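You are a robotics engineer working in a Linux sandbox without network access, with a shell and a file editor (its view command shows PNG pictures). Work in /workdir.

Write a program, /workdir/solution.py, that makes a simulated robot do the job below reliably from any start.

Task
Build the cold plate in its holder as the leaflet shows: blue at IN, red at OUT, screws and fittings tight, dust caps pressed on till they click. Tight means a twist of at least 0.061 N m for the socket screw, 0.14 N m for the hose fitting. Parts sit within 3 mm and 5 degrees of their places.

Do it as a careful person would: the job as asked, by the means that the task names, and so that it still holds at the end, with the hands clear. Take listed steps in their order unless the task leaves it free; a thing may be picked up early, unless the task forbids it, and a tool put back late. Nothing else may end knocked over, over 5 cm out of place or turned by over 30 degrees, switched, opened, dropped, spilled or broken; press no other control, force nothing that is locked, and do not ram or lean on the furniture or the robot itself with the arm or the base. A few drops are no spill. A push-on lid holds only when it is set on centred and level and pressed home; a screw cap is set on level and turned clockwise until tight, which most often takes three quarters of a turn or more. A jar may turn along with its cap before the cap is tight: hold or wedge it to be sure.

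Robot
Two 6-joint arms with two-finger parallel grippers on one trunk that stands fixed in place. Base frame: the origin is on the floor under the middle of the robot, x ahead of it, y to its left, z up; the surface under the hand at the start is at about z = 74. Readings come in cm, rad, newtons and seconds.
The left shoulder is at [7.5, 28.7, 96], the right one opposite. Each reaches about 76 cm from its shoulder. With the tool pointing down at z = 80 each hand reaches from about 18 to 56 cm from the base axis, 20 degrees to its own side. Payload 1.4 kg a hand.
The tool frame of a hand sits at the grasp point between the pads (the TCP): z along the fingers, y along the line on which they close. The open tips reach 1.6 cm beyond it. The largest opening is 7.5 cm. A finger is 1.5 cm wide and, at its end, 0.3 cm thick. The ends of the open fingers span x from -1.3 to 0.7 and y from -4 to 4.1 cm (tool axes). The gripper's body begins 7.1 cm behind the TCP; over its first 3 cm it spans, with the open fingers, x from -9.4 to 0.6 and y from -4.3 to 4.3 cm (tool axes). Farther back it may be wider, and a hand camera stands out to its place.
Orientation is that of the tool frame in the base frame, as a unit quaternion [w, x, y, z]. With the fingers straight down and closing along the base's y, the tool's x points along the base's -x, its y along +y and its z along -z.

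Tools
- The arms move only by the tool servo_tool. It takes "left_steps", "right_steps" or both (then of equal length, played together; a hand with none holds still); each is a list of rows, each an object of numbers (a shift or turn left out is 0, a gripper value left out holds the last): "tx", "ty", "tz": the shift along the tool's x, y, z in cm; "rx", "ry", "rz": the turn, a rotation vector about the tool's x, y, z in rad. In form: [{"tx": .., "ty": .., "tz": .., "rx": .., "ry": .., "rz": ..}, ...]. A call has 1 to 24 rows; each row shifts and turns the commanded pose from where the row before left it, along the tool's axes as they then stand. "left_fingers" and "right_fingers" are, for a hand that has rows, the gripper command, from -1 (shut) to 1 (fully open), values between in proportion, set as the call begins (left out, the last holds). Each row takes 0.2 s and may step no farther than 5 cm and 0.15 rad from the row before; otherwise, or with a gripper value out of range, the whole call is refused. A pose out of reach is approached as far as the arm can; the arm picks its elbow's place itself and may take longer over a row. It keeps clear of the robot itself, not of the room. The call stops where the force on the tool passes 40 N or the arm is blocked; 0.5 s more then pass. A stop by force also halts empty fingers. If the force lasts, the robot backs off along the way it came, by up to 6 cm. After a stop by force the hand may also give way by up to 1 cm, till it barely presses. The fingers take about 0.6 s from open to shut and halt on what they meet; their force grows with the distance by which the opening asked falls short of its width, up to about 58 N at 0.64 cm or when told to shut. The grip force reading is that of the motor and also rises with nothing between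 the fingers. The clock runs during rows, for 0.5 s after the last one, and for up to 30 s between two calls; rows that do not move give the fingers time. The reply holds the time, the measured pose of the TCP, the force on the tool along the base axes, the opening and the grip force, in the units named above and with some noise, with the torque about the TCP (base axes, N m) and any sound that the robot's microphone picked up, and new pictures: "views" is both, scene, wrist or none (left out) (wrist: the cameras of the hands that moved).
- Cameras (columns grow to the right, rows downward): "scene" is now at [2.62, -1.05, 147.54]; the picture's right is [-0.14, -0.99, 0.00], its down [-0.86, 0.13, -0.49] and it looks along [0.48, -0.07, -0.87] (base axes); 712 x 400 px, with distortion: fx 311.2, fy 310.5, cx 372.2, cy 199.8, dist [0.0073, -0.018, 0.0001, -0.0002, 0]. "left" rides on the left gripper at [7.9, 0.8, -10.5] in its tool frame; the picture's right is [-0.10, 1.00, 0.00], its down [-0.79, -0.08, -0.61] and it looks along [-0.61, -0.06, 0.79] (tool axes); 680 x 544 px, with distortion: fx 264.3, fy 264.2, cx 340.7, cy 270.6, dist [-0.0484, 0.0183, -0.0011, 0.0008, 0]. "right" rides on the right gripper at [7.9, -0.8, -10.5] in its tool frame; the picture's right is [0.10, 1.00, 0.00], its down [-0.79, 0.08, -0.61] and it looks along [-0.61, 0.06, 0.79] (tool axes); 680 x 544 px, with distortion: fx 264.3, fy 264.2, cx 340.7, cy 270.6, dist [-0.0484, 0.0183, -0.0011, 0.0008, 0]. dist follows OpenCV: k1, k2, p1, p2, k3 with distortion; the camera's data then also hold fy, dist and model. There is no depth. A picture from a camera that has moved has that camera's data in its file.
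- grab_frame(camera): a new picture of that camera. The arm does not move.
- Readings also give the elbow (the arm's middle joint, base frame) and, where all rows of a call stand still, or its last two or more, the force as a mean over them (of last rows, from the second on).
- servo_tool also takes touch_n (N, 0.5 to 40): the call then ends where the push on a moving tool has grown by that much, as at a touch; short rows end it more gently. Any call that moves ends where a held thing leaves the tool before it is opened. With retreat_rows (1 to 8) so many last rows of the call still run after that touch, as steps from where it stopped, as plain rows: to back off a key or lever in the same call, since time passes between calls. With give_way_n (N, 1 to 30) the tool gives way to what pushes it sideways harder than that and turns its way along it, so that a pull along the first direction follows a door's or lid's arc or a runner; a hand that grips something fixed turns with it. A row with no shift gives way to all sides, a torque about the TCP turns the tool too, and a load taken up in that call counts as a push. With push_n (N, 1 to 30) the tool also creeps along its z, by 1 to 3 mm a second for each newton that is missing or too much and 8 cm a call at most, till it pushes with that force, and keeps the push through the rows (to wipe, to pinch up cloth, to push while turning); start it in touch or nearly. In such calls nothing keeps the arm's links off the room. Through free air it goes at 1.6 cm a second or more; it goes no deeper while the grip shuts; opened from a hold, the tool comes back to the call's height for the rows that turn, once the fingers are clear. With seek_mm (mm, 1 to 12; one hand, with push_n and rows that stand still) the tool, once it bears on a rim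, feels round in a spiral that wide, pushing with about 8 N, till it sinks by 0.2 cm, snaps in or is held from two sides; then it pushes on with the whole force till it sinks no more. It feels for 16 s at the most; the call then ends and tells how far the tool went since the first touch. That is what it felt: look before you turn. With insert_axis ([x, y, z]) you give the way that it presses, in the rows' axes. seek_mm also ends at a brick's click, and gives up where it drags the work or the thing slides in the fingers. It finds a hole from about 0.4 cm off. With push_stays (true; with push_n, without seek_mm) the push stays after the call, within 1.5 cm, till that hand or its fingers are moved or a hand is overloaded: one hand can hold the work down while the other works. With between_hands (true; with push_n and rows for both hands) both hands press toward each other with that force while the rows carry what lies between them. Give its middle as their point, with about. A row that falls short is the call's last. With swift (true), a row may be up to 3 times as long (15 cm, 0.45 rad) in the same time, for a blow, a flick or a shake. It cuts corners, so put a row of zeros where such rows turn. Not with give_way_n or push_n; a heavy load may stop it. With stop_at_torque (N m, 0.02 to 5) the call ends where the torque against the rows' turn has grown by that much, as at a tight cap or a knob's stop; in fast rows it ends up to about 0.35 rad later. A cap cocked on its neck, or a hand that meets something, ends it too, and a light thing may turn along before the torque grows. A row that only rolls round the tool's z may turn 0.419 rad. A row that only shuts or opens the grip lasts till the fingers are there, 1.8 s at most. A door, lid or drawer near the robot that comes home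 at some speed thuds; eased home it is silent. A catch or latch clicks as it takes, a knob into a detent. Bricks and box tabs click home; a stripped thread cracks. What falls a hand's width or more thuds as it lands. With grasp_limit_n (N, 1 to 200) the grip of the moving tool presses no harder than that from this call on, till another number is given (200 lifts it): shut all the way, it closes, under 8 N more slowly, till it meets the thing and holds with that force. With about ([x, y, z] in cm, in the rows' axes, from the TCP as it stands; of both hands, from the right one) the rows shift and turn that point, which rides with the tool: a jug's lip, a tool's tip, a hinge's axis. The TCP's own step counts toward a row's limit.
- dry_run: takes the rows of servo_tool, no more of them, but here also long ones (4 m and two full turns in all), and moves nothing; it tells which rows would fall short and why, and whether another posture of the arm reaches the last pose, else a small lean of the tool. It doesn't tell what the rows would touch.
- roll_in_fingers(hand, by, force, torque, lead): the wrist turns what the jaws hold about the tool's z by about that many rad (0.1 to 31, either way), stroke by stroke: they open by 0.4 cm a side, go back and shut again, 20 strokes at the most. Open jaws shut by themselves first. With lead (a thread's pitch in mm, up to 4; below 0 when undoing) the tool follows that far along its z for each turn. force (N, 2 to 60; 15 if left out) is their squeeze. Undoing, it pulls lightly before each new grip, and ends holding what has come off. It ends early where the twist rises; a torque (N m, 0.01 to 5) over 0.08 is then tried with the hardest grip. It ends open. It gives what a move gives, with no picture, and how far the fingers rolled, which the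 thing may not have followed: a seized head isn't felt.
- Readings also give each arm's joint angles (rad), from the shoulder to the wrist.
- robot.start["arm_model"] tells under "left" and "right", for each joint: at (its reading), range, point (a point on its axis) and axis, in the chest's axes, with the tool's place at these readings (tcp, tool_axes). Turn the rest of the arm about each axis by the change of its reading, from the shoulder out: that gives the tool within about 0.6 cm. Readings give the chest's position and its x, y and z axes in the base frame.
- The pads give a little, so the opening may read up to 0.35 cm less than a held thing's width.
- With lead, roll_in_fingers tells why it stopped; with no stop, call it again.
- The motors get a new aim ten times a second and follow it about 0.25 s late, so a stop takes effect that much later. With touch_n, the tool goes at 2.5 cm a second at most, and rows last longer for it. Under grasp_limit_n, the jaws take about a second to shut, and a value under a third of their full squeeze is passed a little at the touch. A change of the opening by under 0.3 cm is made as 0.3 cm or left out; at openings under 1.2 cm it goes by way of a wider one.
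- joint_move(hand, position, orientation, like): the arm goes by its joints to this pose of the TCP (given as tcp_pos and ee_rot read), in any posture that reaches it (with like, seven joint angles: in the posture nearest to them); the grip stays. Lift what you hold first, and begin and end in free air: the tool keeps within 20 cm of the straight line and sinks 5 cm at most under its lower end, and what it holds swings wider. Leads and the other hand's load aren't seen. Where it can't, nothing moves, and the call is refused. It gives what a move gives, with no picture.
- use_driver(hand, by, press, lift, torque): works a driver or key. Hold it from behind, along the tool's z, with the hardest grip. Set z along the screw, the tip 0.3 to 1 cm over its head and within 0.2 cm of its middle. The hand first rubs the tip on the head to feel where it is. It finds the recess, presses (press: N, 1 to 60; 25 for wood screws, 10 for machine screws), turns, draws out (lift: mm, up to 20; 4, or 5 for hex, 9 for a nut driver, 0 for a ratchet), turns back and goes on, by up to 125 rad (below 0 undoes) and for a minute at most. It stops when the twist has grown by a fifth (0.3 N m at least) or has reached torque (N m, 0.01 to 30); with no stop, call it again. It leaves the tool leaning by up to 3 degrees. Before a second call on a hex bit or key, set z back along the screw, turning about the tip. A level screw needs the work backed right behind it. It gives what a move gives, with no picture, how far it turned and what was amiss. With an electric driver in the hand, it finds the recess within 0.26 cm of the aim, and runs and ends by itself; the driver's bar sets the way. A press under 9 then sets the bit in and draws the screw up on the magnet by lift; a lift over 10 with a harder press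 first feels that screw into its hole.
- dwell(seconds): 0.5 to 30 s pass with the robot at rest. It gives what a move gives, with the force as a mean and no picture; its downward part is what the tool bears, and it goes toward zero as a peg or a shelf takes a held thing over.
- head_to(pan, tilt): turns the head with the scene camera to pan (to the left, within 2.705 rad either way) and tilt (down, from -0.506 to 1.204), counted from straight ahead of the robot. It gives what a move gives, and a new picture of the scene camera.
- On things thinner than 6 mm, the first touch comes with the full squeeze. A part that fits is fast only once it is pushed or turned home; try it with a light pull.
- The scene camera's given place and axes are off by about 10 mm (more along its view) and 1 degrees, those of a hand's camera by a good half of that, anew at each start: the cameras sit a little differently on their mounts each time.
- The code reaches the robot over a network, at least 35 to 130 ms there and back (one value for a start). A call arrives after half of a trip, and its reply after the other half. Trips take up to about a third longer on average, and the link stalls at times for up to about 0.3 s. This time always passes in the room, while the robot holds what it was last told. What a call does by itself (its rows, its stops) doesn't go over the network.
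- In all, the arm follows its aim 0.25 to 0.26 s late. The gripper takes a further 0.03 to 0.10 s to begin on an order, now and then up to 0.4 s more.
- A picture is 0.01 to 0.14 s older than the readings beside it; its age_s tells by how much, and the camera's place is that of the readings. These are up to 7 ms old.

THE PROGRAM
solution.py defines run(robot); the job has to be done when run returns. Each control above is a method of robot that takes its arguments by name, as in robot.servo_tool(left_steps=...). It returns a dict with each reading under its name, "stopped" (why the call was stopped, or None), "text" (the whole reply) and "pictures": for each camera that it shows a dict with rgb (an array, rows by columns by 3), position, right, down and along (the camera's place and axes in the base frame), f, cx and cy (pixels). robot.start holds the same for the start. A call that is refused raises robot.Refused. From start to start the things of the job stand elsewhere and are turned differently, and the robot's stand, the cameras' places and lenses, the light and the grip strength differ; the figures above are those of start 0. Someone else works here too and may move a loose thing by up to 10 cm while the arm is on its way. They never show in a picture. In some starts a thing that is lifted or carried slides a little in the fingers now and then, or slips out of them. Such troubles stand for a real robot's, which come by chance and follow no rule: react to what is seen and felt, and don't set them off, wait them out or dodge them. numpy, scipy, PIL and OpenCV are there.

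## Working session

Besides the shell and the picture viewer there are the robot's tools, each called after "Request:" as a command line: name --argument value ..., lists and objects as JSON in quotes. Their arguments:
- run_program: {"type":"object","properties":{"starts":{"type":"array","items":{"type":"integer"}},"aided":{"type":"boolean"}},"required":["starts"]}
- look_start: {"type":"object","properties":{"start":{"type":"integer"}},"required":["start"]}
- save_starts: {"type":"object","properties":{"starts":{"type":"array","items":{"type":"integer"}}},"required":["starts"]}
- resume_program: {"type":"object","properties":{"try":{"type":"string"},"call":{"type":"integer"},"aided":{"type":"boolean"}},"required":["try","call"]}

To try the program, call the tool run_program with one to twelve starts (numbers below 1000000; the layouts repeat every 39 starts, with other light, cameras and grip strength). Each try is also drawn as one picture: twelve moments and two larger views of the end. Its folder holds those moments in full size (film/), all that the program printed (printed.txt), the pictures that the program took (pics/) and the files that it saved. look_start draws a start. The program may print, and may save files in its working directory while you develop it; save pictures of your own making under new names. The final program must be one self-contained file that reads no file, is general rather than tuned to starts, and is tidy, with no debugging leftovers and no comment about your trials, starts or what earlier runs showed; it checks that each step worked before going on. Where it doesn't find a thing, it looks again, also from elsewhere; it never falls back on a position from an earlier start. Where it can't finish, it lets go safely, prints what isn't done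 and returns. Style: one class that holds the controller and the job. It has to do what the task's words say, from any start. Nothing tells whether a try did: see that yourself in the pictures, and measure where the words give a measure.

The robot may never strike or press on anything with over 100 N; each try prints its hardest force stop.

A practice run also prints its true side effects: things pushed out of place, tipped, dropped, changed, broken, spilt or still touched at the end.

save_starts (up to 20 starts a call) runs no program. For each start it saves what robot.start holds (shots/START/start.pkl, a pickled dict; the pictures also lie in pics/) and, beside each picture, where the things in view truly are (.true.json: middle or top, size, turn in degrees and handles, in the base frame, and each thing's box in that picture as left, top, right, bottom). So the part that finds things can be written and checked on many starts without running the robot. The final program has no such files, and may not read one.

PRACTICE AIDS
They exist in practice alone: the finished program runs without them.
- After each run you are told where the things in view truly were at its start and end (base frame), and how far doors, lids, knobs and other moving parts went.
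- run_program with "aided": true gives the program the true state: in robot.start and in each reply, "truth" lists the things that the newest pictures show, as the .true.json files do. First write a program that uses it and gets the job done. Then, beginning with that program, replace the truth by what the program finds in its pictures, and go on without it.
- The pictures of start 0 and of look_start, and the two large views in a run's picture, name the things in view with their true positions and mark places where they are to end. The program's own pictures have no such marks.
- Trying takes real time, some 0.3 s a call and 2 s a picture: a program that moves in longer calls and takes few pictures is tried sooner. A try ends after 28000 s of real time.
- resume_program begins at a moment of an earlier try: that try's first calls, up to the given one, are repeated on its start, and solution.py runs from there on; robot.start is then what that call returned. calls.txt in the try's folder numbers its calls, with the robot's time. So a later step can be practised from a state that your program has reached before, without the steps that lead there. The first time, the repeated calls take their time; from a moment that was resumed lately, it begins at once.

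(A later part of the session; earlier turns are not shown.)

```bash
cd /workdir && cat src/55_survey.py src/60_handling.py
```

```text
    # ---- finding things ----------------------------------------------------------------------

    def find_bench(self):
        """Finds the holder, and with it what is bolted round it, and the two leaflets, from the head's camera."""
        level = np.eye(6)[:, (0, 1, 5)]
        for pan, tilt in ((0.05, 0.95), (0.4, 0.8), (-0.4, 0.8)):
            views = [make_view(self.call("head_to", pan=pan, tilt=tilt)["pictures"]["scene"])]
            fits = [best_fit(views, [flat(x, y, TABLE, turn) for turn in (0, 0.05, -0.05)], SHAPES["bench"], 7, (2, 2, 0.1), level)
                    for x in (36, 47, 58) for y in (-18, -6, 6, 18)]
            fit = max(fits, key=lambda fit: fit.score - (fit.T[0, 3] > REACH))
            if fit.score > 0.5:
                break
        else:
            raise RuntimeError("the holder is not to be seen")
        self.holder = make_thing("holder", fit.T)
        self.holder.fitted = True
        self.things = [self.holder, make_thing("fixtures", fit.T, FIXTURES)]
        for y, facing in ((25, 0), (-23, math.pi)):
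            guesses = [fit.T @ flat(x, y, z, facing + turn) for x in (18, 27) for z in (-2.5, 0, 2.5)
                       for turn in np.arange(-0.3, 0.31, 0.03)]
            T = best_fit(views, guesses, SHAPES["leaflet"], 10, (2, 2, 2, 0.02, 0.02, 0.1)).T
            self.things.append(make_thing("leaflet", flat(*on_level(views[0].T[:3, 3], T[:3, 3], TABLE), yaw_of(T[:3, 0]))))

    def traces(self, kind, view, points):
        """For each point: how much the view shows the colour of such a part there, and if no known thing would explain it."""
        hues, (bare, plain) = SHAPES[kind].hues, (SimpleNamespace(**{**vars(view), "hidden": view.hidden.copy()}) for _ in range(2))
        for thing in self.things:
            self.mask(bare, thing.T, box_hulls(thing.boxes, 1.2 if thing.kind == "leaflet" else 0.2))
            self.mask(plain, thing.T, box_hulls(COLOURED.get(thing.kind, thing.boxes), 0.4))
        pixels = project(view, apply(self.holder.T, BENCH[::4, ::4]))
        table = sample(view.image, pixels)[sample(bare.hidden, pixels, 255) == 0]
        cue = colour_cue(view.image / (np.median(table, 0) + 0.01 if len(table) > 12 else 1), hues)
        pixels = project(view, points)
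        return sample(cue, pixels), sample((plain if hues else bare).hidden, pixels, 255) == 0

    def spots(self, kind, views):
        """How strongly, and where, the views show traces of such a part."""
        shape, total, weight = SHAPES[kind], 0 * BENCH[..., 0], 3e-4
        grid = apply(self.holder.T, BENCH + (1.0 if shape.hues else 0.3) * EZ)
        for view in views:
            cue, unexplained = self.traces(kind, view, grid)
            trust = unexplained / norm(grid - view.T[:3, 3]) ** 2
            total, weight = total + trust * cue, weight + trust
        evidence, found = cv2.GaussianBlur(total / weight, (0, 0), max(0.5 * shape.half[0], 0.6) / BENCH_STEP), []
        while evidence.max() > 0.06 and len(found) < PARTS[kind] + 2:
            found.append((evidence.max(), grid[np.unravel_index(evidence.argmax(), evidence.shape)]))
            evidence[norm(grid - found[-1][1]) < shape.half[0] + 1.7] = 0
        return found

    def identify(self, kind, guesses, views):
        """Fits a part near the guesses to the two views that show that place best."""
        thing = make_thing(kind, guesses[0])
        points = ring_edge(middle(thing), thing.shape.half[0] + 1, ANY)[:, :3]
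        boxes = [(t.T @ frame, half) for t in self.things for frame, half in t.boxes]

        def merit(view):
            shown = (sample(view.hidden, project(view, points), 255) == 0) & ~obstructed(view.T[:3, 3], points, boxes)
            sight = view.T[:3, 3] - middle(thing)
            return shown.mean() ** 2 * sight[2] / norm(sight) ** 2
        best = [view for view in sorted(views, key=merit)[-2:] if merit(view) >= 0.4 * max(map(merit, views))]
        return self.match(thing, best, guesses, 0.7 + 0.5 * thing.shape.half[0], RESTING)

    def survey(self, views, nooks=()):
        """Looks in the views for every part that is not accounted for, and makes sure of each from near.

        Nooks are spots at which a part may lie though its colour does not give it away.
        """
        for kind, count in PARTS.items():
            if len(self.known(kind)) >= count:
                continue
            spots = self.spots(kind, views) + [(0.1, spot) for spot in nooks]
            places = [(evidence, likely_poses(kind, spot, self.floor(spot))) for evidence, spot in spots]
            if kind == "screw":
                places += [(0.25, [self.holder.T @ pose((x, y, 0.35))]) for x, y in RACK_HOLES]
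            fits = [self.identify(kind, guesses, views) for _, guesses in places]
            for fit, (evidence, _) in zip(fits, places):
                fit.score += 1.5 * min(evidence - 0.3, 0) * (kind != "manifold") + 0.1 * fit.sign
            for fit in sorted(fits, key=lambda fit: -fit.score)[:2 * count + 2]:
                if fit.score > 0.2 and len(self.known(kind)) < count:
                    self.things.append(make_thing(kind, fit.T))
                    self.inspect(self.things[-1])

    def comb(self):
        """Looks for parts that have fallen onto the holder or onto what stands in it."""
        T = self.holder.T
        views = self.overview(nearer_hand(T[:3, 3]), apply(T, [(-2, 5, 2), (-2, -5, 2)]), 8)
        self.survey(views, apply(T, list(itertools.product(np.arange(-5, 6, 2), np.arange(-8, 9, 2), [0]))) if views else ())

    def overview(self, hand, points, distance=15):
        """Views from high over the points."""
        self.park(OTHER[hand])
        views = []
        for point in points:
            outlooks = (self.outlook(hand, point, 0, -0.2, distance + more) for more in (0, -3, 3, 6))
            T = next((T for T in outlooks if T is not None), None)
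            if T is not None:
                self.travel(hand, T, 7.5)
                views.append(self.look(hand))
        return views

    def beat(self, hand):
        """The points over which a hand's camera takes in its half of the bench."""
        return apply(self.holder.T, [(x, y * SIDE[hand] + 3, 0) for x, y in ((4, 10), (-12, 10), (-12, 32), (4, 32))])

    def close_views(self, thing, guesses=None, slope=1.0):
        """Two views of a thing from the nearer hand, looking down by that sine; the second from aside, toward one of its ends."""
        centre, reach = middle(thing), thing.shape.half[0]
        hand, centre[2] = nearer_hand(centre), max(centre[2], self.floor(centre))
        self.park(OTHER[hand])
        if not self.vantage(hand, centre, lambda rays: -2 * np.abs(rays[:, 2] + slope) / slope ** 2, 15.5 + 0.7 * reach, thing):
            return []
        views = [self.anchor(hand, self.look(hand), centre)]
        first = unit(centre - views[0].T[:3, 3])
        axis = (self.match(thing, views, guesses, 1.5, RESTING) if guesses else thing).T[:3, 2]
        if self.vantage(hand, centre, lambda rays: (4 * np.minimum(norm(rays - first), 0.6 / slope) - np.abs(rays[:, 2] + slope)
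                                                    + 2 * np.minimum(np.abs(rays @ axis), 0.55)), 16 + reach, thing):
            views.append(self.anchor(hand, self.look(hand), centre))
        return views

    def examine(self, thing, views, guesses):
        """The best fit of a loose thing to close views; an awkward pose has to fit clearly better than the guesses."""
        spread = (0.5, 0.5, 0.3, 0.06, 0.06, 0.2)
        fit = self.match(thing, views, guesses, 1.5, spread)
        if credit(fit) < 0.68:
            centre = middle(make_thing(thing.kind, fit.T))
            odd = self.match(thing, views, awkward_poses(thing.kind, centre, self.floor(centre)), 1.5, spread)
            fit = odd if odd.score > 0.55 and credit(odd) > credit(fit) + 0.1 else fit
        seen = make_thing(thing.kind, fit.T)
        if views and thing.kind == "screw" and not standing(seen) and self.floor(middle(seen)) == TABLE:
            fit.score *= min(5 * max(np.mean(np.multiply(*self.traces("screw", view, body(seen)))) for view in views), 1.4)
        return fit

    def inspect(self, thing):
        """Measures how a loose thing lies, and forgets it if it is not there. What has not given way to a nudge is doubted."""
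        guesses = [thing.T] + likely_poses(thing.kind, middle(thing), self.floor(middle(thing)))
        views = self.close_views(thing, guesses if thing.shape.profile else None)
        self.things.remove(thing)
        fit = self.examine(thing, views, guesses)
        centre = middle(make_thing(thing.kind, fit.T))
        enough = 0.68 if any(norm(centre - spot) < 0.4 for spot in self.nudged) else 0.45
        if fit.score > enough and all(norm(centre - middle(t)) > 0.7 for t in self.things
                                      if t.shape and (t.kind == thing.kind or not t.fitted)):
            thing.T, thing.sure = fit.T, True
            self.things.append(thing)

    def locate(self, kind):
        """The loose parts of a kind, each measured where it lies now. One that has gone is sought nearby, then all over."""
        for thing in self.known(kind):
            if not thing.fitted and not thing.sure:
                count, spot = len(self.known(kind)), middle(thing) * (1, 1, 0) + TABLE * EZ
                self.inspect(thing)
                if len(self.known(kind)) < count:
                    self.survey(self.overview(nearer_hand(spot), [spot + 4 * EX, spot - 7 * EX]))
                if len(self.known(kind)) < count and norm(spot - middle(self.holder)) < 16:
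                    self.comb()
        for distance, shift in ((15, 0), (11, 3), (11, -3)):
            if all(thing.fitted for thing in self.known(kind)):
                self.survey([view for hand in HANDS for view in self.overview(hand, self.beat(hand) + shift * EX, distance)])
        if all(thing.fitted for thing in self.known(kind)):
            self.comb()
        return [thing for thing in self.known(kind) if not thing.fitted]

    def known(self, kind):
        return [thing for thing in self.things if thing.kind == kind]

    def assembly(self):
        return [thing for thing in self.things if thing.fitted]

    def plates(self):
        """The plates that are mounted, from the bottom up."""
        return sorted((thing for thing in self.assembly() if thing.shape.half == PLATE), key=lambda thing: thing.T[2, 3])

    def doubtful_plate(self):
        """The topmost plate if the cameras keep missing it and no screw holds it yet."""
        free = all(thing.turned < 2 * math.pi for thing in self.things)
        return next((plate for plate in self.plates()[-1:] if free and plate.unseen > 3), None)

    def floor(self, spot):
        """The height of what a loose part rests on at that spot."""
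        return max([TABLE] + [t.T[2, 3] + t.shape.height for t in self.things
                              if t.fitted and np.all(np.abs(apply(inverse(t.T), spot)[:2]) < t.shape.half)])

    # ---- taking and setting down -------------------------------------------------------------

    def comfort(self, hand, T):
        """How well the arm stands with the tool at each pose; minus infinity where it cannot."""
        errors = self.arms[hand].errors
        q = joints_for(hand, pose(-errors[6:9]) @ T) - errors[:6]
        room = joint_room(q)
        return np.where(room > 0.04, 4 * np.minimum(room, 0.3) + 1.5 * np.minimum(q[..., 2], 1.2), -np.inf)

    def ease(self, hand, T, opening, around):
        """How well the hand can work at T and leave it upward; minus infinity where it cannot. Only round a plate may the jaws slope."""
        if self.comfort(hand, T) < 0 or abs(T[2, 1]) > (0.5 if opening > 2 * PLATE[1] + 0.3 else 0.2):
            return -np.inf
        errors = self.arms[hand].errors
        gap = min(self.clearance(hand, S, opening, around, joints_for(hand, shifted(S, -errors[6:9])) - errors[:6])
                  for S in (T, shifted(T, 3.5 * EZ)))
        return self.comfort(hand, T) + 2.5 * math.sqrt(min(gap, 1.2)) - min(10 * abs(T[2, 1]), 2) if gap > 0.1 else -np.inf

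    def handiness(self, grip, T, around):
        """The ease of mounting a part at T with that grip; the wrist should leave room for the other hand's camera."""
        tool = T @ grip.hold
        return self.ease(grip.hand, tool, grip.width + 0.6, around) - 2 * max(SIDE[grip.hand] * tool[1, 2] + 0.1, 0)

    def staleness(self, hand, T):
        """How much speaks against gripping at T because the hand has gripped much like that before."""
        near = [S for S in self.arms[hand].tried if norm(S[:3, 3] - T[:3, 3]) < 2]
        return sum(2 * math.exp(-norm(offset(S, T)[3:]) / 0.5) for S in near)

    def grips(self, thing, around, goals=None, worst=2.0):
        """The grips that a hand can have on a thing where it lies, or else that serve to set it at one of the goals."""
        found, ways, round_ = [], grip_ways(thing), thing.shape.profile and standing(thing)
        for hand, lean in itertools.product(HANDS, np.arange(-0.72, 0.95, 0.05)):
            options = []
            for number, way in enumerate(ways[:1] if goals and round_ else ways):
                drawback = way.flaw + 5 * way.skew
                if drawback > (0 if goals else worst):
                    continue
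                hold = way.hold(lean)
                if thing.shape.profile and fouls(thing.shape, hold, way.width):
                    continue
                poses = np.array(goals) @ hold if goals else way.pose(lean)[None]
                poses = poses[self.comfort(hand, poses) > 0]
                for play in (0.6,) if goals else (1.6, 0.7):
                    opening = min(way.width + play + min(way.width, 3) * way.skew, 7.5)
                    merit = max((self.ease(hand, T, opening, around[hand]) for T in poses), default=-np.inf)
                    if merit > 0:
                        merit += play - drawback - 0.7 * abs(lean - 0.1) - self.staleness(hand, way.pose(lean))
                        options.append(SimpleNamespace(merit=merit, hand=hand, way=number, lean=lean, hold=hold, width=way.width,
                                                       opening=opening, flaw=way.flaw, skew=way.skew))
                        break
            found += sorted(options, key=lambda grip: -grip.merit)[:1 if round_ else None]
        return found

    def free_places(self, thing):
        """Poses on the table's free parts before and beside the holder, each in many directions, at the base frame's height."""
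        (x, y), (length, width) = self.holder.T[:2, 3], thing.shape.half
        places = np.array([flat(x + a, y + b, 0, turn) for a in np.arange(-17, 9, 2.5) for b in np.arange(-36, 42, 2.5)
                           if a < 0 or abs(b) > 10 for turn in np.arange(0, 6.28, 0.262)])
        around = self.surroundings("left", without=thing)
        for end in (0, length - width, width - length):
            balls = np.c_[places[:, :3] @ (end, 0, TABLE + 1, 1), np.full(len(places), width + 2.5)]
            places = places[(box_gaps(balls, around.frames, around.halves).min(0) > 0) & (balls[:, 0] - width > x - 18.5)]
        return places

    def best_grip(self, grips, T, comforts, around):
        """Of the grips that come easiest with the thing at T, the first that is clear there, with its merit."""
        merits = comforts + [grip.merit for grip in grips]
        for k in np.argsort(-merits)[:5]:
            merit = grips[k].merit + self.ease(grips[k].hand, T @ grips[k].hold, grips[k].width + 2.5, around[grips[k].hand])
            if merit > 0:
                return merit, grips[k]
        return -np.inf, None

    def detour(self, thing, starts, goals, around, at_goal):
        """A grip and a place on the table to put the thing: if there is one, a place from which it can reach a goal."""
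        free = self.free_places(thing)
        for onward, rest in itertools.product((goals, None), resting_poses(thing)):
            legs = [sorted(starts, key=lambda grip: -grip.merit)[:60]] + ([self.grips(make_thing(thing.kind, rest), at_goal, goals)] if onward else [])
            if not all(legs) or not len(free):
                continue
            places, routes = free @ rest, []
            comforts = [np.array([self.comfort(grip.hand, places @ grip.hold) for grip in leg]) for leg in legs]
            hopes = sum((comfort.T + [grip.merit for grip in leg]).max(1) for comfort, leg in zip(comforts, legs))
            central = 0 if onward else -0.2 * np.abs(places[:, 1, 3])
            for k in np.argsort(-hopes - central)[:np.isfinite(hopes).sum()]:
                picks = [self.best_grip(leg, places[k], comfort[:, k], around) for comfort, leg in zip(comforts, legs)]
                if all(grip for _, grip in picks):
                    routes.append((sum(merit for merit, _ in picks), picks[0][1], places[k]))
                if len(routes) == 25:
                    break
            if routes:
                return max(routes, key=lambda route: route[0])[1:]
        return None, None

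    def plan(self, thing, goals):
        """The best grip on the thing and, unless that serves for a goal, the place to put it down on the way."""
        around = {hand: self.surroundings(hand, False, thing, True, sunk=0.1 if thing.shape.profile else 0.6) for hand in HANDS}
        at_goal = {hand: self.surroundings(hand, True, thing, True) for hand in HANDS}
        for worst in (2.0, np.inf):
            starts = self.grips(thing, around, worst=worst)
            routes = [(grip.merit + self.handiness(grip, goal, at_goal[grip.hand]), grip)
                      for grip in starts if grip.merit > 0 and not grip.flaw for goal in goals]
            merit, grip = max(routes, key=lambda route: route[0], default=(-np.inf, None))
            grip, place = (grip, None) if merit > 0 else self.detour(thing, starts, goals, around, at_goal)
            if grip:
                break
        return grip, place

    @staticmethod
    def planned_grip(thing, grip):
        return grip_ways(thing)[grip.way].pose(grip.lean)

    def take(self, thing, grip):
        """Picks the thing up; tells if the hand holds it. Unseen past the fingers, it is first inspected once more."""
        hand, arm = grip.hand, self.arms[grip.hand]
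        arm.tried.append(self.planned_grip(thing, grip))
        self.park(OTHER[hand])
        self.travel(hand, shifted(arm.tried[-1], 3.5 * EZ), max(grip.opening, 4))
        if not self.find(thing, self.look(hand)) and thing.tries % 2:
            return False
        self.set_fingers(hand, grip.opening)
        self.settle(hand, shifted(self.planned_grip(thing, grip), 1.2 * EZ), 0.25, PINCH, 0)
        self.find(thing, self.look(hand))
        T = self.planned_grip(thing, grip)
        if not self.settle(hand, shifted(T, 0.2 * EZ), 0.12, PINCH, 0):
            raise RuntimeError(f"the fingers do not get round the {thing.kind}")
        self.lower(hand, T[2, 3], 0.4 + 2 * abs(T[2, 1]))
        width = self.set_fingers(hand, 0, thing.shape.squeeze)
        if max(grip.width - 0.45, 0.15) < width < grip.width + 0.25 + 3 * grip.skew:
            arm.held, arm.grip, arm.grasp, grip.origin = thing, grip, inverse(self.tool(hand)) @ thing.T, T @ inverse(grip.hold)
            if width < grip.width + 0.1:
                arm.grasp = squared_up(thing, arm.grasp)
        else:
            self.set_fingers(hand, grip.opening)
        self.slide(hand, shifted(T, 3.5 * EZ), 1.0)
        return arm.held is not None

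    def nudge(self, thing):
        """Pushes a thing a little way toward more room, with the shut fingertips; tells if there was a way to."""
        centre, points, stroke, options = middle(thing), body(thing), 3.2 + 0.8 * thing.shape.half[0], []
        for hand in HANDS:
            around = self.surroundings(hand, without=thing, alone=True)
            for course, turn, lean in itertools.product(np.arange(0, 6.2, 0.52), (-1, -0.5, 0, 0.5, 1), (-0.3, 0, 0.3, 0.6)):
                way = rot(course * EZ)[:, 0]
                start = centre + (np.min((points - centre) @ way) - 1.2) * way
                T = grip_pose(start, points[:, 2].min() + 0.2, self.bearing(hand, centre) + turn, lean)
                room = box_gaps(np.c_[centre + np.outer((1, 2, 3), way), np.zeros(3)], around.frames, around.halves).min(0)
                ease = min(self.ease(hand, shifted(T, gone * way), 0.4, around) for gone in np.linspace(0, stroke, 5))
                if room.min() > 0.2 and ease > 0:
                    options.append((ease + 2 * min(room[-1], 4) - self.staleness(hand, T), hand, T, way))
        if options:
            _, hand, T, way = max(options, key=lambda option: option[0])
            self.arms[hand].tried.append(T)
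            self.park(OTHER[hand])
            self.travel(hand, shifted(T, 3.5 * EZ), 0.4)
            self.find(thing, self.look(hand))
            T = shifted(T, middle(thing) - centre)
            self.settle(hand, shifted(T, 0.3 * EZ), 0.25, PINCH, 0)
            self.lower(hand, T[2, 3] - 0.1, 0.4)
            self.slide(hand, shifted(self.tool(hand), stroke * way), 0.3)
            self.slide(hand, shifted(T, (stroke - 0.6) * way + 3.5 * EZ), 1.0)
            self.nudged.append(centre)
        return bool(options)

    def release(self, hand, gap=0.6):
        """Opens the fingers without a jerk and draws the hand up."""
        arm, T = self.arms[hand], self.tool(hand)
        if arm.held:
            self.let_go(hand)
        self.drive(hand, [self.joints(hand) + arm.sag])
        self.set_fingers(hand, self.opening(hand) + gap)
        self.slide(hand, shifted(T, 3.5 * EZ), 1.0)

    def let_go(self, hand):
        """Notes that the held thing stays where it is now, and gives it."""
        arm, thing = self.arms[hand], self.arms[hand].held
        thing.T, arm.held = self.tool(hand) @ arm.grasp, None
        return thing

    def set_down(self, hand, place):
        """Lays the held thing on the table."""
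        T = place @ self.arms[hand].grip.hold
        self.travel(hand, shifted(T, 2 * EZ))
        self.settle(hand, shifted(T, 0.4 * EZ), 0.4)
        if self.lower(hand, T[2, 3] - 0.1, 0.4) > T[2, 3] + 2:
            raise RuntimeError("the hand does not get down to the table")
        self.release(hand, 1.2)

    def line_up(self, hand, hover, eyes, within):
        """Brings the held part to the hover pose, as the cameras of these hands see it.

        A plate that has swung in the fingers is left so: it swings back as it is set down.
        """
        arm, shape = self.arms[hand], self.arms[hand].held.shape
        span, around = 0 if shape.profile else 0.8 * shape.half[0], self.surroundings(hand, close=True, alone=True)
        for attempt in range(6):
            if self.check_grasp(hand, *(self.anchor(eye, self.look(eye)) for eye in eyes)) < 0.35:
                break
            swing = offset(inverse(arm.grip.hold), arm.grasp)[4]
            if shape.half == PLATE and abs(swing) > 0.1:
                arm.grasp = turned_about(arm.grasp, PINCH, -swing * EY)
            if attempt and norm(offset(self.tool(hand) @ arm.grasp, hover) * (1, 1, 0.2, 1, 1, span)) < within * (1.2 + 0.1 * attempt):
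                return
            T = hover @ inverse(arm.grasp)
            if abs(swing) > 0.45 or self.clearance(hand, T, self.opening(hand), around) < 0:
                break
            if norm(offset(self.tool(hand), T)[3:]) > 0.1:
                self.slide(hand, shifted(T, 1.4 * EZ), 0.7)
            self.settle(hand, T, within, arm.grasp[:3, 3], span)
        raise RuntimeError(f"the {arm.held.kind} does not line up with its seat")

    def lower(self, hand, height, give=0.8):
        """Lets the tool down to that height, or until it trails its aim by so much; gives the height reached."""
        aimed = reached = self.tool(hand)[2, 3]
        while reached > height + 0.05 and aimed > reached - give:
            step = np.clip(reached - height, 0.25, 0.5)
            self.sink(hand, step)
            aimed, reached = aimed - step, self.tool(hand)[2, 3]
        return reached

    def circle(self, hand, T, radius, push):
        """Goes once round the upright through T, at the height that the tool has, pressing down."""
        T = shifted(T, (self.tool(hand)[2, 3] - T[2, 3]) * EZ)
        steps = [radius * rot(EZ * angle)[:, 0] for angle in np.arange(0, 6.3, 0.52)] + [0]
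        self.move(hand, [self.solve(hand, shifted(T, step)) for step in steps], push=push)

    def press(self, hand, force):
        """Presses straight down, ever harder up to that force unless something clicks or slides, and eases off."""
        start = self.tool(hand)
        for push in np.linspace(6, force, 5):
            gone = offset(start, self.tool(hand))
            if self.clicked or norm(gone[:2]) > 0.7:
                break
            if self.move(hand, [self.solve(hand, shifted(start, gone[2] * EZ))] * 2, 1.5, push=push)["stopped"]:
                break
        self.move(hand, [self.solve(hand, start)], 1.5, push=0)
```

```bash
cd /workdir && cat src/70_job.py; cat dev/dev.py dev/full.py
```

```text
    # ---- mounting ----------------------------------------------------------------------------

    def mount(self, hand, seats):
        """Sets the held part into the handiest of the seats and lets go."""
        arm, shape, eyes = self.arms[hand], self.arms[hand].held.shape, [hand]
        around = self.surroundings(hand, close=True, alone=True)
        seat = max(seats, key=lambda T: self.handiness(arm.grip, handover(shape, T), around))
        hover = shifted(seat, shape.gate * EZ)
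        self.travel(hand, shifted(hover, 2.8 * EZ) @ inverse(arm.grasp))
        self.slide(hand, shifted(hover, 1.2 * EZ) @ inverse(arm.grasp), 0.7)
        if self.witness(OTHER[hand], apply(hover, 0.3 * shape.height * EZ)):
            eyes.insert(0, OTHER[hand])
        for _ in range(4):
            self.line_up(hand, hover, eyes, shape.within)
            if self.doubtful_plate():
                raise RuntimeError("the stack is not as it was left")
            self.clicked = False
            if self.peck(hand, seat) if shape.snug else self.insert(hand, shifted(seat, shape.drop * EZ)):
                self.check_grasp(hand, *(self.anchor(eye, self.look(eye)) for eye in eyes), doubt=0.22)
                aside, above = misfit(arm.held, seat)
                if self.clicked or max(aside, above - max(shape.drop, 0) - 0.11) < shape.slack:
                    return self.finish(hand, seat)
            self.slide(hand, shifted(hover, 0.8 * EZ) @ inverse(arm.grasp), 0.5, push=0)
        raise RuntimeError(f"the {arm.held.kind} does not go into its seat")

    def peck(self, hand, seat):
        """Sets a snug part down lightly, again and again with a bettered aim, until it lands in its pocket; tells if it has."""
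        grasp, bias = self.arms[hand].grasp, -0.05 * EZ
        for _ in range(12):
            self.move(hand, self.descent(hand, shifted(seat, bias) @ inverse(grasp)), push=0)
            miss = offset(seat, self.tool(hand) @ grasp)[:3] - POCKET_DEPTH * EZ
            if norm(miss[:2]) < 0.06 and miss[2] < 0.06:
                self.sink(hand, 0.6)
                return True
            bias = bias - 0.4 * miss
        return False

    def insert(self, hand, goal):
        """Lets the held part down to its goal, working it in where it sticks; tells if it has come so far."""
        arm = self.arms[hand]
        T = goal @ inverse(arm.grasp)
        self.lower(hand, T[2, 3])
        for radius, push in arm.held.shape.circles:
            if self.tool(hand)[2, 3] > T[2, 3] + 0.2:
                self.circle(hand, T, radius, push)
        return self.clicked or self.tool(hand)[2, 3] < T[2, 3] + 0.28

    def finish(self, hand, seat):
        """Lets go of a part in its seat. A cap is first pressed on till it clicks, a fin is pressed home afterwards."""
        thing = self.arms[hand].held
        if "cap" in thing.kind:
            self.let_go(hand)
            self.set_fingers(hand, 0, 40)
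            self.press(hand, thing.shape.press)
            thing.T, thing.fitted = seat, self.clicked
        self.release(hand)
        if thing.kind == "fin":
            thing.T = seat
            self.press_home(hand, thing)

    def press_home(self, hand, thing):
        """Presses on a part's top with the fingertips, the hand in line with the arm and as upright as it can be."""
        point, self.clicked = apply(thing.T, thing.shape.height * EZ), False
        poses = [grip_pose(point, point[2], self.bearing(hand, point), lean) for lean in np.arange(0, 0.9, 0.05)]
        T = max(poses, key=lambda T: self.comfort(hand, T) - 10 * T[2, 2])
        self.park(OTHER[hand])
        self.travel(hand, shifted(T, 2 * EZ), 0.4)
        self.anchor(hand, self.look(hand))
        self.settle(hand, shifted(T, 0.5 * EZ), 0.2, PINCH, 0)
        self.lower(hand, T[2, 3] - 0.2, 0.4)
        self.press(hand, thing.shape.press)
        self.slide(hand, shifted(T, 3.5 * EZ), 1.0)

    def gauge(self, thing, seat):
        """Measures from near how far a part is beside its seat and how far over it."""
        thing.T, spread = seat, (0.15, 0.15, 0.2, 0.04, 0.04, 0.04)
        views = self.close_views(thing, slope=0.7)
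        guesses = [shifted(seat, rise * EZ) for rise in (0, 0.3, 0.6)]
        guesses.append(self.match(thing, views, guesses + perched_poses(thing), 2.8, spread).T)
        fits = [fit_pose(views, T, self.outline(thing, at=T), spread, (5, 3, 2, 2)) for T in guesses if views]
        fit = max(fits, key=lambda fit: fit.score + 0.08 * (fit is fits[0]), default=None)
        if not fit or fit.score < 0.45:
            return np.inf, np.inf
        thing.T = fit.T
        return misfit(thing, seat)

    def check_seat(self, thing, seats):
        """Counts the part in if it is seen to sit in one of the seats. A push fit that stands proud is first pressed again."""
        seat = min(seats, key=lambda T: norm(offset(thing.T, T)))
        if thing.fitted or norm(seat[:3, 3] - thing.T[:3, 3]) > 2.5:
            return
        aside, above = self.gauge(thing, seat)
        if thing.shape.press and aside < 0.3 and above > thing.shape.slack:
            self.press_home(nearer_hand(middle(thing)), thing)
            aside, above = (0, 0) if self.clicked else self.gauge(thing, seat)
        thing.fitted = aside < 0.3 and above < thing.shape.slack
        if thing.fitted:
            thing.T = seat if thing.shape.profile else flat(*thing.T[:2, 3], seat[2, 3], yaw_of(thing.T[:3, 0]))

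    # ---- tightening --------------------------------------------------------------------------

    def strokes(self, thing):
        """The hand and the tool poses of the handiest clockwise stroke round a screw or a fitting."""
        thread, point, options = THREADS[thing.kind], thing.T[:3, 3], []
        tips = self.known("manifold")[0].T[2, 3] + MANIFOLD_HEIGHT + thread.tips
        for hand, lean in itertools.product(HANDS, np.arange(-0.1, 1, 0.15)):
            around = self.surroundings(hand, True, thing, alone=True)
            poses = [grip_pose(point, tips, self.bearing(hand, point) + turn, lean) for turn in STROKE_STEP * np.arange(11, -12, -1)]
            for free, run in itertools.groupby(poses, lambda T: self.ease(hand, T, thread.width + 1.3, around) > 2.4):
                run = list(run)
                if free and len(run) > 4:
                    options.append((len(run) - 12 * abs(lean - 0.2) + 3 * self.comfort(hand, np.array(run)).mean(), hand, run))
        if not options:
            raise RuntimeError(f"no hand has room to turn the {thing.kind}")
        return max(options, key=lambda option: option[0])[1:]

    def twisted(self, hand, thing):
        """Tells if the hand reads well more than the tight twist, beyond what it reads while the part runs free."""
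        limit = np.clip(np.median(thing.twists), 0.04, 0.09) + 1.25 * THREADS[thing.kind].torque
        readings = [self.now[hand + "_ft_torque"][2]]
        while len(readings) < 3 and np.mean(readings) > limit - 0.015:
            readings.append(self.call("dwell", seconds=0.5)[hand + "_ft_torque"][2])
        return np.mean(readings) > limit

    def tighten(self, thing):
        """Turns a screw or a fitting down with the fingertips, the last of the way in short steps, until it twice feels tight."""
        thread, (hand, arc) = THREADS[thing.kind], self.strokes(thing)
        opening, run_in, signs = thread.width + 1.1, 2 * math.pi * thread.turns - 0.5, 0
        self.park(OTHER[hand])
        self.travel(hand, shifted(arc[0], 3.5 * EZ), opening)
        self.anchor(hand, self.look(hand))
        self.settle(hand, shifted(arc[0], 1.6 * EZ), 0.2, PINCH, 0)
        for _ in range(int((max(run_in - thing.turned, 0) + 12) / STROKE_STEP / len(arc))):
            if norm(offset(self.tool(hand) @ pose(PINCH), arc[0] @ pose(PINCH))[:3] * (1, 1, 0.3)) > 0.17:
                self.settle(hand, shifted(arc[0], 0.1 * EZ), 0.1, PINCH, 0)
            self.lower(hand, arc[0][2, 3] + 0.07, 0.4)
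            firm = thing.turned + STROKE_STEP * len(arc) > run_in
            if not -0.45 < self.set_fingers(hand, 0, 200 if firm else 30, thread.width - 0.1) - thread.width < 0.2:
                raise RuntimeError(f"the fingers have missed the {thing.kind}")
            done = 0
            while done < len(arc) - 1 and signs < 2:
                stop = min(done + max(2, int((run_in - thing.turned) / STROKE_STEP)), len(arc) - 1)
                stopped = self.move(hand, [self.solve(hand, T) for T in arc[done + 1:stop + 1]], push=0)["stopped"]
                stop = int(np.argmin([norm(offset(self.tool(hand), T)[3:]) for T in arc])) if stopped else stop
                thing.turned, done = thing.turned + (stop - done) * STROKE_STEP, stop
                if stopped:
                    break
                if thing.turned < run_in:
                    thing.twists.append(self.now[hand + "_ft_torque"][2])
                else:
                    signs += self.twisted(hand, thing)
            if signs == 2:
                thing.T = shifted(thing.T, -thread.way * EZ)
                return self.release(hand, 1.1)
            self.set_fingers(hand, opening)
            self.move(hand, [self.solve(hand, T) for T in arc[done::-1]])
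        raise RuntimeError(f"the {thing.kind} does not come tight")

    # ---- the job -----------------------------------------------------------------------------

    def recover(self):
        """After a mishap: lifts the hands off the work, and lays what one still holds on the table."""
        for hand, arm in self.arms.items():
            if self.tool(hand)[2, 3] < TABLE + 9:
                if not arm.held:
                    self.set_fingers(hand, self.opening(hand) + 0.6)
                self.move(hand, [self.raised(hand, self.tool(hand), self.tool(hand)[2, 3] + rise) for rise in (1, 2, 3)], push=0)
        for hand, arm in self.arms.items():
            if arm.held:
                self.park(OTHER[hand])
                around = {hand: self.surroundings(hand)}
                elsewhere = arm.held.shape.profile or norm(arm.grip.origin[:3, 3] - middle(self.holder)) < 11
                place = self.detour(arm.held, [arm.grip], [], around, around)[1] if elsewhere else None
                self.set_down(hand, arm.grip.origin if place is None else place)

    def shift(self, thing, seats=()):
        """Moves a loose thing on toward a seat, or with none to a free part of the table; tells if there was a way to try."""
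        thing.sure, thing.tries = False, thing.tries + 1
        if thing.tries % 4 == 0 and self.nudge(thing):
            return True
        grip, place = self.plan(thing, [handover(thing.shape, seat) for seat in seats])
        if grip and self.take(thing, grip):
            thing.tries, self.workpiece = 0, thing if seats else self.workpiece
            self.mount(grip.hand, seats) if place is None else self.set_down(grip.hand, place)
        return grip is not None

    def loose(self):
        """All the parts that are still to be mounted, each measured where it lies now."""
        return [thing for kind in PARTS if not all(t.fitted for t in self.known(kind)) for thing in self.locate(kind)]

    def advance(self, kind, seats):
        """Does the next thing toward having such a part in a seat: clears the holder, makes room, regrips or mounts."""
        parts, loose = self.locate(kind), self.loose()
        for thing in loose:
            x, y, _ = apply(inverse(self.holder.T), middle(thing))
            if thing not in parts and abs(y) < 9 and (abs(x) < 6 or x > 0 and kind == "base") and self.shift(thing):
                return
        parts.sort(key=lambda thing: (-self.floor(middle(thing)), thing is not self.workpiece, thing.tries))
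        if any(self.shift(thing, seats) for thing in parts):
            return
        gaps = [(norm(middle(thing) - middle(part)), thing) for thing in loose for part in parts if thing not in parts]
        neighbours = [thing for gap, thing in sorted(gaps, key=lambda pair: pair[0])[:3] if gap < 13]
        if not any(map(self.shift, neighbours)) and not any(map(self.nudge, parts)):
            raise RuntimeError(f"the {kind} is not to be " + ("reached" if parts else "found"))

    def install(self, kind, seat):
        """Mounts a part of that kind in the seat, any way round that it fits, and gives the part.

        Where the reach is short, a plate may be set down canted on one of its long edges.
        """
        for thing in self.known(kind):
            if thing.fitted and norm(thing.T[:2, 3] - seat[:2, 3]) < 1:
                return thing
        shape, self.workpiece = SHAPES[kind], None
        seats = [seat @ flat(0, 0, 0, 2 * math.pi * k / shape.ways) for k in range(shape.ways)]
        canted = [turned_about(T, apply(T, side * PLATE[1] * EY), -0.08 * side * T[:3, 0])
                  for T in seats for side in (1, -1) if shape.half == PLATE]
        for _ in range(20):
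            self.mend()
            self.attempt(self.advance, kind, seats + canted)
            if self.workpiece in self.known(kind):
                self.attempt(self.check_seat, self.workpiece, seats)
                if self.workpiece.fitted:
                    return self.workpiece
        raise RuntimeError(f"the {kind} could not be mounted")

    def mend(self):
        """Looks well at a plate that is in doubt. If it has left its seat, it is mounted again, and later what stood in it."""
        plate = self.doubtful_plate()
        if plate:
            seat, plate.fitted, plate.unseen = plate.T, False, 0
            for _ in range(2):
                self.insist(self.check_seat, plate, [seat])
            if not plate.fitted:
                for thing in [plate] + self.known("screw"):
                    thing.fitted, thing.sure, thing.turned = False, False, 0.0
                plate = self.install(plate.kind, seat)
            plate.T = seat

    def fasten(self, kind, seat):
        """Has a screw or a fitting tight in its seat; one that falls over before its thread takes is put in again."""
        for _ in range(5):
            thing = self.install(kind, seat)
            if self.attempt(self.tighten, thing):
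                return
            if thing.turned < 4:
                thing.fitted = False
                self.insist(self.check_seat, thing, [seat])
                thing.turned *= thing.fitted
        raise RuntimeError(f"the {kind} could not be tightened")

    def attempt(self, step, *arguments):
        """Tells if the step went through; after a mishap it leaves the hands empty and clear."""
        for action in [lambda: step(*arguments)] + [self.recover] * 3:
            try:
                action()
                return action != self.recover
            except (RuntimeError, self.robot.Refused) as mishap:
                print("Mishap:", mishap)
        raise RuntimeError("the hands cannot be freed")

    def prepare(self):
        """Learns the bench and the arms' errors."""
        for hand, arm in self.arms.items():
            self.park(hand)
            arm.errors, arm.sightings = ERROR_MEAN.copy(), []
        self.find_bench()
        for hand in HANDS:
            self.calibrate(hand)
            self.park(hand)

    def insist(self, step, *arguments):
        if not any(self.attempt(step, *arguments) for _ in range(4)):
            raise RuntimeError(f"the step '{step.__name__}' keeps failing")

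    def build(self):
        """Goes through the leaflet's steps in their order."""
        self.insist(self.prepare)
        base = self.install("base", self.holder.T @ flat(0, 0, HOLDER_HEIGHT, -math.pi / 2))
        stack = base.T @ flat(0, 0, BASE_HEIGHT, math.pi * (base.T[:3, 0] @ self.holder.T[:3, 1] > 0))
        self.to_do.remove("base")
        for x in (2.1, -2.1):
            self.install("fin", stack @ pose((x, 0, -POCKET_DEPTH)))
        self.to_do.remove("fins")
        self.install("gasket", stack)
        self.to_do.remove("gasket")
        top = self.install("manifold", stack @ pose(GASKET_HEIGHT * EZ)).T @ pose(MANIFOLD_HEIGHT * EZ)
        self.to_do.remove("manifold")
        holes = [top @ pose((x, y, -SCREW_DEPTH)) for x, y in SCREW_HOLES]
        for hole in holes:
            self.install("screw", hole)
        for hole in holes:
            self.fasten("screw", hole)
        self.to_do.remove("screws")
        for colour, x in PORTS.items():
            self.fasten(f"{colour} fitting", top @ pose((x, 0, -FITTING_DEPTH)))
        self.to_do.remove("fittings")
        for colour in PORTS:
            self.install(f"{colour} cap", self.known(f"{colour} fitting")[0].T @ pose(CAP_SEAT * EZ))
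        self.to_do.remove("dust caps")

    def work(self):
        """Builds the cold plate as far as it can be built, and takes the hands away."""
        try:
            self.build()
        except (RuntimeError, self.robot.Refused) as trouble:
            print(f"Stopped because {trouble}. Not done: {', '.join(self.to_do)}.")
        with contextlib.suppress(RuntimeError):
            for hand in HANDS:
                self.attempt(self.park, hand)


def run(robot):
    Assembler(robot).work()


import pickle,os,time,traceback
np.set_printoptions(precision=2,suppress=True,linewidth=200)
rad=np.radians;T0=time.time()
def P(p,hd,ln): return pose(p,attitude(rad(hd),rad(ln)))
def fm(T):
    z=T[:3,2];return f"({T[0,3]:.2f},{T[1,3]:.2f},{T[2,3]:.2f}|y{np.degrees(yaw_of(T[:3,0])):.1f} t{np.degrees(np.arccos(np.clip(z[2],-1,1))):.1f}@{np.degrees(yaw_of(z)):.0f})"
KIND={'copper base plate':'base','skived fin insert':'fin','fibre gasket':'gasket','manifold block':'manifold','socket screw':'screw','hose fitting':'blue fitting','dust cap':'blue cap'}
class Dev(Assembler):
    def __init__(s,robot):
        s.n=0;s.saved=[];super().__init__(robot)
    def say(s,*a):
        with open('o.txt','a') as f: print(f'[{s.n}]',*a,file=f)
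        with open('time.txt','a') as f: print(s.n,round(time.time()-T0),s.now.get('clock'),a[0] if a else '',file=f)
    def call(s,c,**k):
        if time.time()-T0>s.limit: raise TimeoutError
        o=super().call(c,**k);s.n+=1
        with open('t.txt','a') as f: print(f'[{s.n}]',c,{a:(len(b) if 'steps' in a else b) for a,b in k.items()},o.get('text','').replace('\n',' | '),file=f)
        if o.get('stopped'): s.say('STOPPED',o['stopped'])
        x=[l for l in o.get('text','').split('\n') if not l.startswith(('left','right','stopped','chest','head pan','clock','taken','stops so'))]
        if x: s.say('TEXT',x,[k for k in o if not k.startswith(('left','right','chest','head pan','clock','text','stopped','pictures','truth'))])
        return o
    def keep(s,v,**k):
        d={a:b for a,b in vars(v).items() if a not in('image','slopes','hidden')}
        d.update(k,png=cv2.imencode('.png',np.clip(np.rint(v.image*200),0,255).astype(np.uint8))[1],mask=cv2.imencode('.png',v.hidden)[1],n=s.n,truth=s.now.get('truth'))
        os.makedirs('v',exist_ok=True);pickle.dump(d,open(f'v/{s.n}.pkl','wb'))
    def look(s,h):
        v=super().look(h);v.n=s.n;s.keep(v,hand=h,things=[(t.kind,t.T.copy()) for t in s.things]);return v
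    def learn(s,h,v,fit,T):
        super().learn(h,v,fit,T)
        if s.verbose: s.say('learn',h,round(fit.score,2),fit.count,offset(T,fit.T)*[10,10,10,57,57,57])
    verbose=True;ev={}
    def trace(s,*a):pass
    def checkpoint(s,name):
        sh=[t.shape for t in s.things]
        s.workpiece=None
        for t in s.things:t.shape=None
        pickle.dump({k:v for k,v in vars(s).items() if k not in('robot','now','to_do')},open(f'ck_{s.n}.pkl','wb'));s.say('CHECKPOINT',name)
        for t,x in zip(s.things,sh):t.shape=x
    def restore(s,f):
        vars(s).update(pickle.load(open(f,'rb')))
        for h,a in s.arms.items():
            vars(a).setdefault('tried',[])
            if len(a.errors)==52:a.errors=np.delete(a.errors,45);a.swing=s.motors(h)[0]-a.way[0];a.band[0]=.0075
        for t in s.things:
            t.shape=SHAPES.get(t.kind);d=dict(vars(t));vars(t).clear();vars(t).update({'mark':object(),'tries':0,'unseen':0,**d})
        s.holder.fitted=True;s.prepared=1
    def truth_survey(s):
        for h in HANDS:s.park(h)
        o=s.call('head_to',pan=0.05,tilt=1.0);s.keep(make_view(o['pictures']['scene']),hand='scene');s.from_truth(o['truth'])
    def from_truth(s,truth):
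        s.things=[]
        for t in truth:
            c=np.array(t['centre']);k=KIND.get(t['name']);y=rad(t['yaw'])
            if k=='gasket':
                H=c*[1,1,0]+[12,-18,74];s.holder=make_thing('holder',pose(H));s.things.append(s.holder);s.holder.fitted=True
                s.things.append(make_thing('fixture',pose(H),FIXTURES))
                s.things.append(make_thing('fixture',pose(H+(25,-23,0)),[block((9,21),26.5)]))
            if t['name']=='cold plate leaflet':s.things.append(make_thing('fixture',flat(*c[:2],74,y+np.pi/2)@pose((-9.65,0,0),rot(EY*.47)),[block((2,21),30,(2,0))]))
            if k and SHAPES[k].profile:s.things.append(make_thing(k,lying(c,y,rad(t['tilt']),SHAPES[k].height)))
            elif k:s.things.append(make_thing(k,flat(*c[:2],t['foot_top_z'][0],y)))
        s.say([(t.kind,fm(t.T)) for t in s.things if t.shape])
def logged(name,f=lambda r:r):
    def g(s,*a,**k):
        n=s.n;r=getattr(Assembler,name)(s,*a,**k);s.say(name,f(s,r,n,*a));return r
    setattr(Dev,name,g)
U=np.array([10,10,10,57.3,57.3,57.3])
def fo(A,B): return ' '.join(f'{x:.1f}' for x in offset(A,B)*U)

def tru(s,t):
    c=middle(t);L=[x for x in s.now.get('truth') or [] if KIND.get(x['name'],'?').split()[-1]==t.kind.split()[-1]]
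    if not L or s.F is None: return ''
    c=apply(s.F,c);x=min(L,key=lambda x:norm(x['centre']-c));return f"TRUE d{(x['centre']-c)*10} y{x['yaw']} t{x['tilt']} z{x['foot_top_z']}"
Dev.F=None;Dev.limit=9300;Dev.loose_only=False;Dev.verbose=False
def _fb(s):
    Assembler.find_bench(s);g=[t for t in s.now.get('truth') or [] if 'gasket' in t['name']]
    if g: s.F=pose(np.array(g[0]['centre'])*[1,1,0]+[12,-18,74])@inverse(s.holder.T)
    s.say('bench',[fm(t.T) for t in s.things if t.shape],s.F is not None and fo(s.holder.T,s.F@s.holder.T))
Dev.find_bench=_fb
def _ex(s,*a):
    s.lastfit=r=Assembler.examine(s,*a);return r
Dev.examine=_ex
def _m(s,*a,**k):
    s.lastfit=r=Assembler.match(s,*a,**k);return r
Dev.match=_m
logged('calibrate',lambda s,r,n,h:f'{h} {len(s.arms[h].sightings)}')
logged('inspect',lambda s,r,n,t:f'{t.kind} {t.sure} {s.lastfit.score:.2f} s{s.lastfit.sign:.1f} {fm(t.T)} {tru(s,t)}')
logged('nudge',lambda s,r,n,t:f'{r} {t.kind} {fm(t.T)}')
logged('comb',lambda s,r,n:'')
logged('find',lambda s,r,n,t,v:f'{r} {s.lastfit.score:.2f} {fm(t.T)}')
logged('plan',lambda s,r,n,t,*a:f'{t.kind} {fm(t.T)} '+(f'{r[0].hand} way{r[0].way} lean{np.degrees(r[0].lean):.0f} m{r[0].merit:.2f} f{r[0].flaw:.1f} '+(f'VIA {fm(r[1])}' if r[1] is not None else '') if r[0] else 'NONE'))
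logged('settle',lambda s,r,n,h,T,*a:f'{r} {s.n-n} calls {fo(T,s.tool(h))}')
logged('lower',lambda s,r,n,h,z,*a:f'{r-z:.2f} {s.n-n} calls')
logged('take',lambda s,r,n,t,p:f'{r} w{s.opening(p.hand)}')
logged('witness',lambda s,r,n,h,p:f'{r} {fm(s.tool(h))}')
logged('circle',lambda s,r,n,h,T,rr,F:f'{rr} {F} z{(s.tool(h)@s.arms[h].grasp)[2,3]:.2f} {s.now[h+"_wrist_force"]}')
logged('strokes',lambda s,r,n,t:f'{r[0]} {len(r[1])} {fm(r[1][0])}')
logged('press',lambda s,r,n,h,F:f'{s.n-n} {s.clicked}')
logged('twisted',lambda s,r,n,h,t:f'{r} {s.now[h+"_ft_torque"][2]} b{np.median(t.twists):.3f} {t.turned:.1f} w{s.opening(h)} {fm(s.tool(h)@pose(PINCH))}')
logged('survey',lambda s,r,n,v,*a:f'{len(v)} views; missing {[k for k,c in PARTS.items() if len(s.known(k))<c]}')
_mis=misfit
def misfit(t,seat):
    r=_mis(t,seat);CUR.say('misfit',f'{r[0]:.2f} {r[1]:.2f}',fo(seat,t.T),tru(CUR,t));return r
def _se(s,t,seats):
    global fit_pose
    n=s.n;old=fit_pose;sc=[]
    def fp(*a,**k):
        f=old(*a,**k);sc.append(round(f.score,2));return f
    fit_pose=fp
    try: r=Assembler.check_seat(s,t,seats)
    finally: fit_pose=old
    if s.n>n: s.say('SEATED',t.kind,t.fitted,sc[-4:],tru(s,t))
    return r
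Dev.check_seat=_se
def _cg(s,h,*v,**k):
    g=s.arms[h].grasp;r=Assembler.check_grasp(s,h,*v,**k);s.say('grasp',round(r,2),len(v),fo(g,s.arms[h].grasp),fm(s.arms[h].held.T),tru(s,s.arms[h].held));return r
Dev.check_grasp=_cg
def _in(s,kind,seat):
    for t in s.assembly():
        if t.kind==kind and norm(t.T[:2,3]-seat[:2,3])<.6: return t
    t=Assembler.install(s,kind,seat);s.checkpoint(kind);return t
Dev.install=_in
def _fa(s,t):
    if not getattr(t,'tight',0) and not s.loose_only:
        Assembler.tighten(s,t);t.tight=1;s.checkpoint('tight')
Dev.tighten=_fa
def _pr(s):
    if not getattr(s,'prepared',0): Assembler.prepare(s);s.prepared=1;s.checkpoint('prepared')
Dev.prepare=_pr
import builtins;_print=builtins.print
def print(*a,**k):
    if 'file' in k or 'CUR' not in globals(): return _print(*a,**k)
    CUR.say('PRINT',*a)
def run(robot):
    global CUR
    CUR=s=Dev(robot)
    try: main(s)
    except Exception: s.say('CRASH',traceback.format_exc()[-900:])


logged('peck',lambda s,r,n,h,seat:f'{r} {s.n-n} calls {fo(seat,s.tool(h)@s.arms[h].grasp)}')
def _ra(s,h):
    a=s.arms[h];x=(a.aim-s.motors(h))*1000;g=a.sag*1000;T=s.tool(h);n=s.n;Assembler.reset_aim(s,h);s.say('RESET',h,s.n-n,x.astype(int),g.astype(int),fo(T,s.tool(h)))
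Dev.reset_aim=_ra
def _an(s,h,v,*a):
    r=Assembler.anchor(s,h,v,*a);u=[t.unseen for t in [s.holder]+s.plates()[-1:]]
    if max(u)>1: s.say('UNSEEN',h,u)
    return r
Dev.anchor=_an

def main(s):
    s.work();s.say('END',s.to_do)
```

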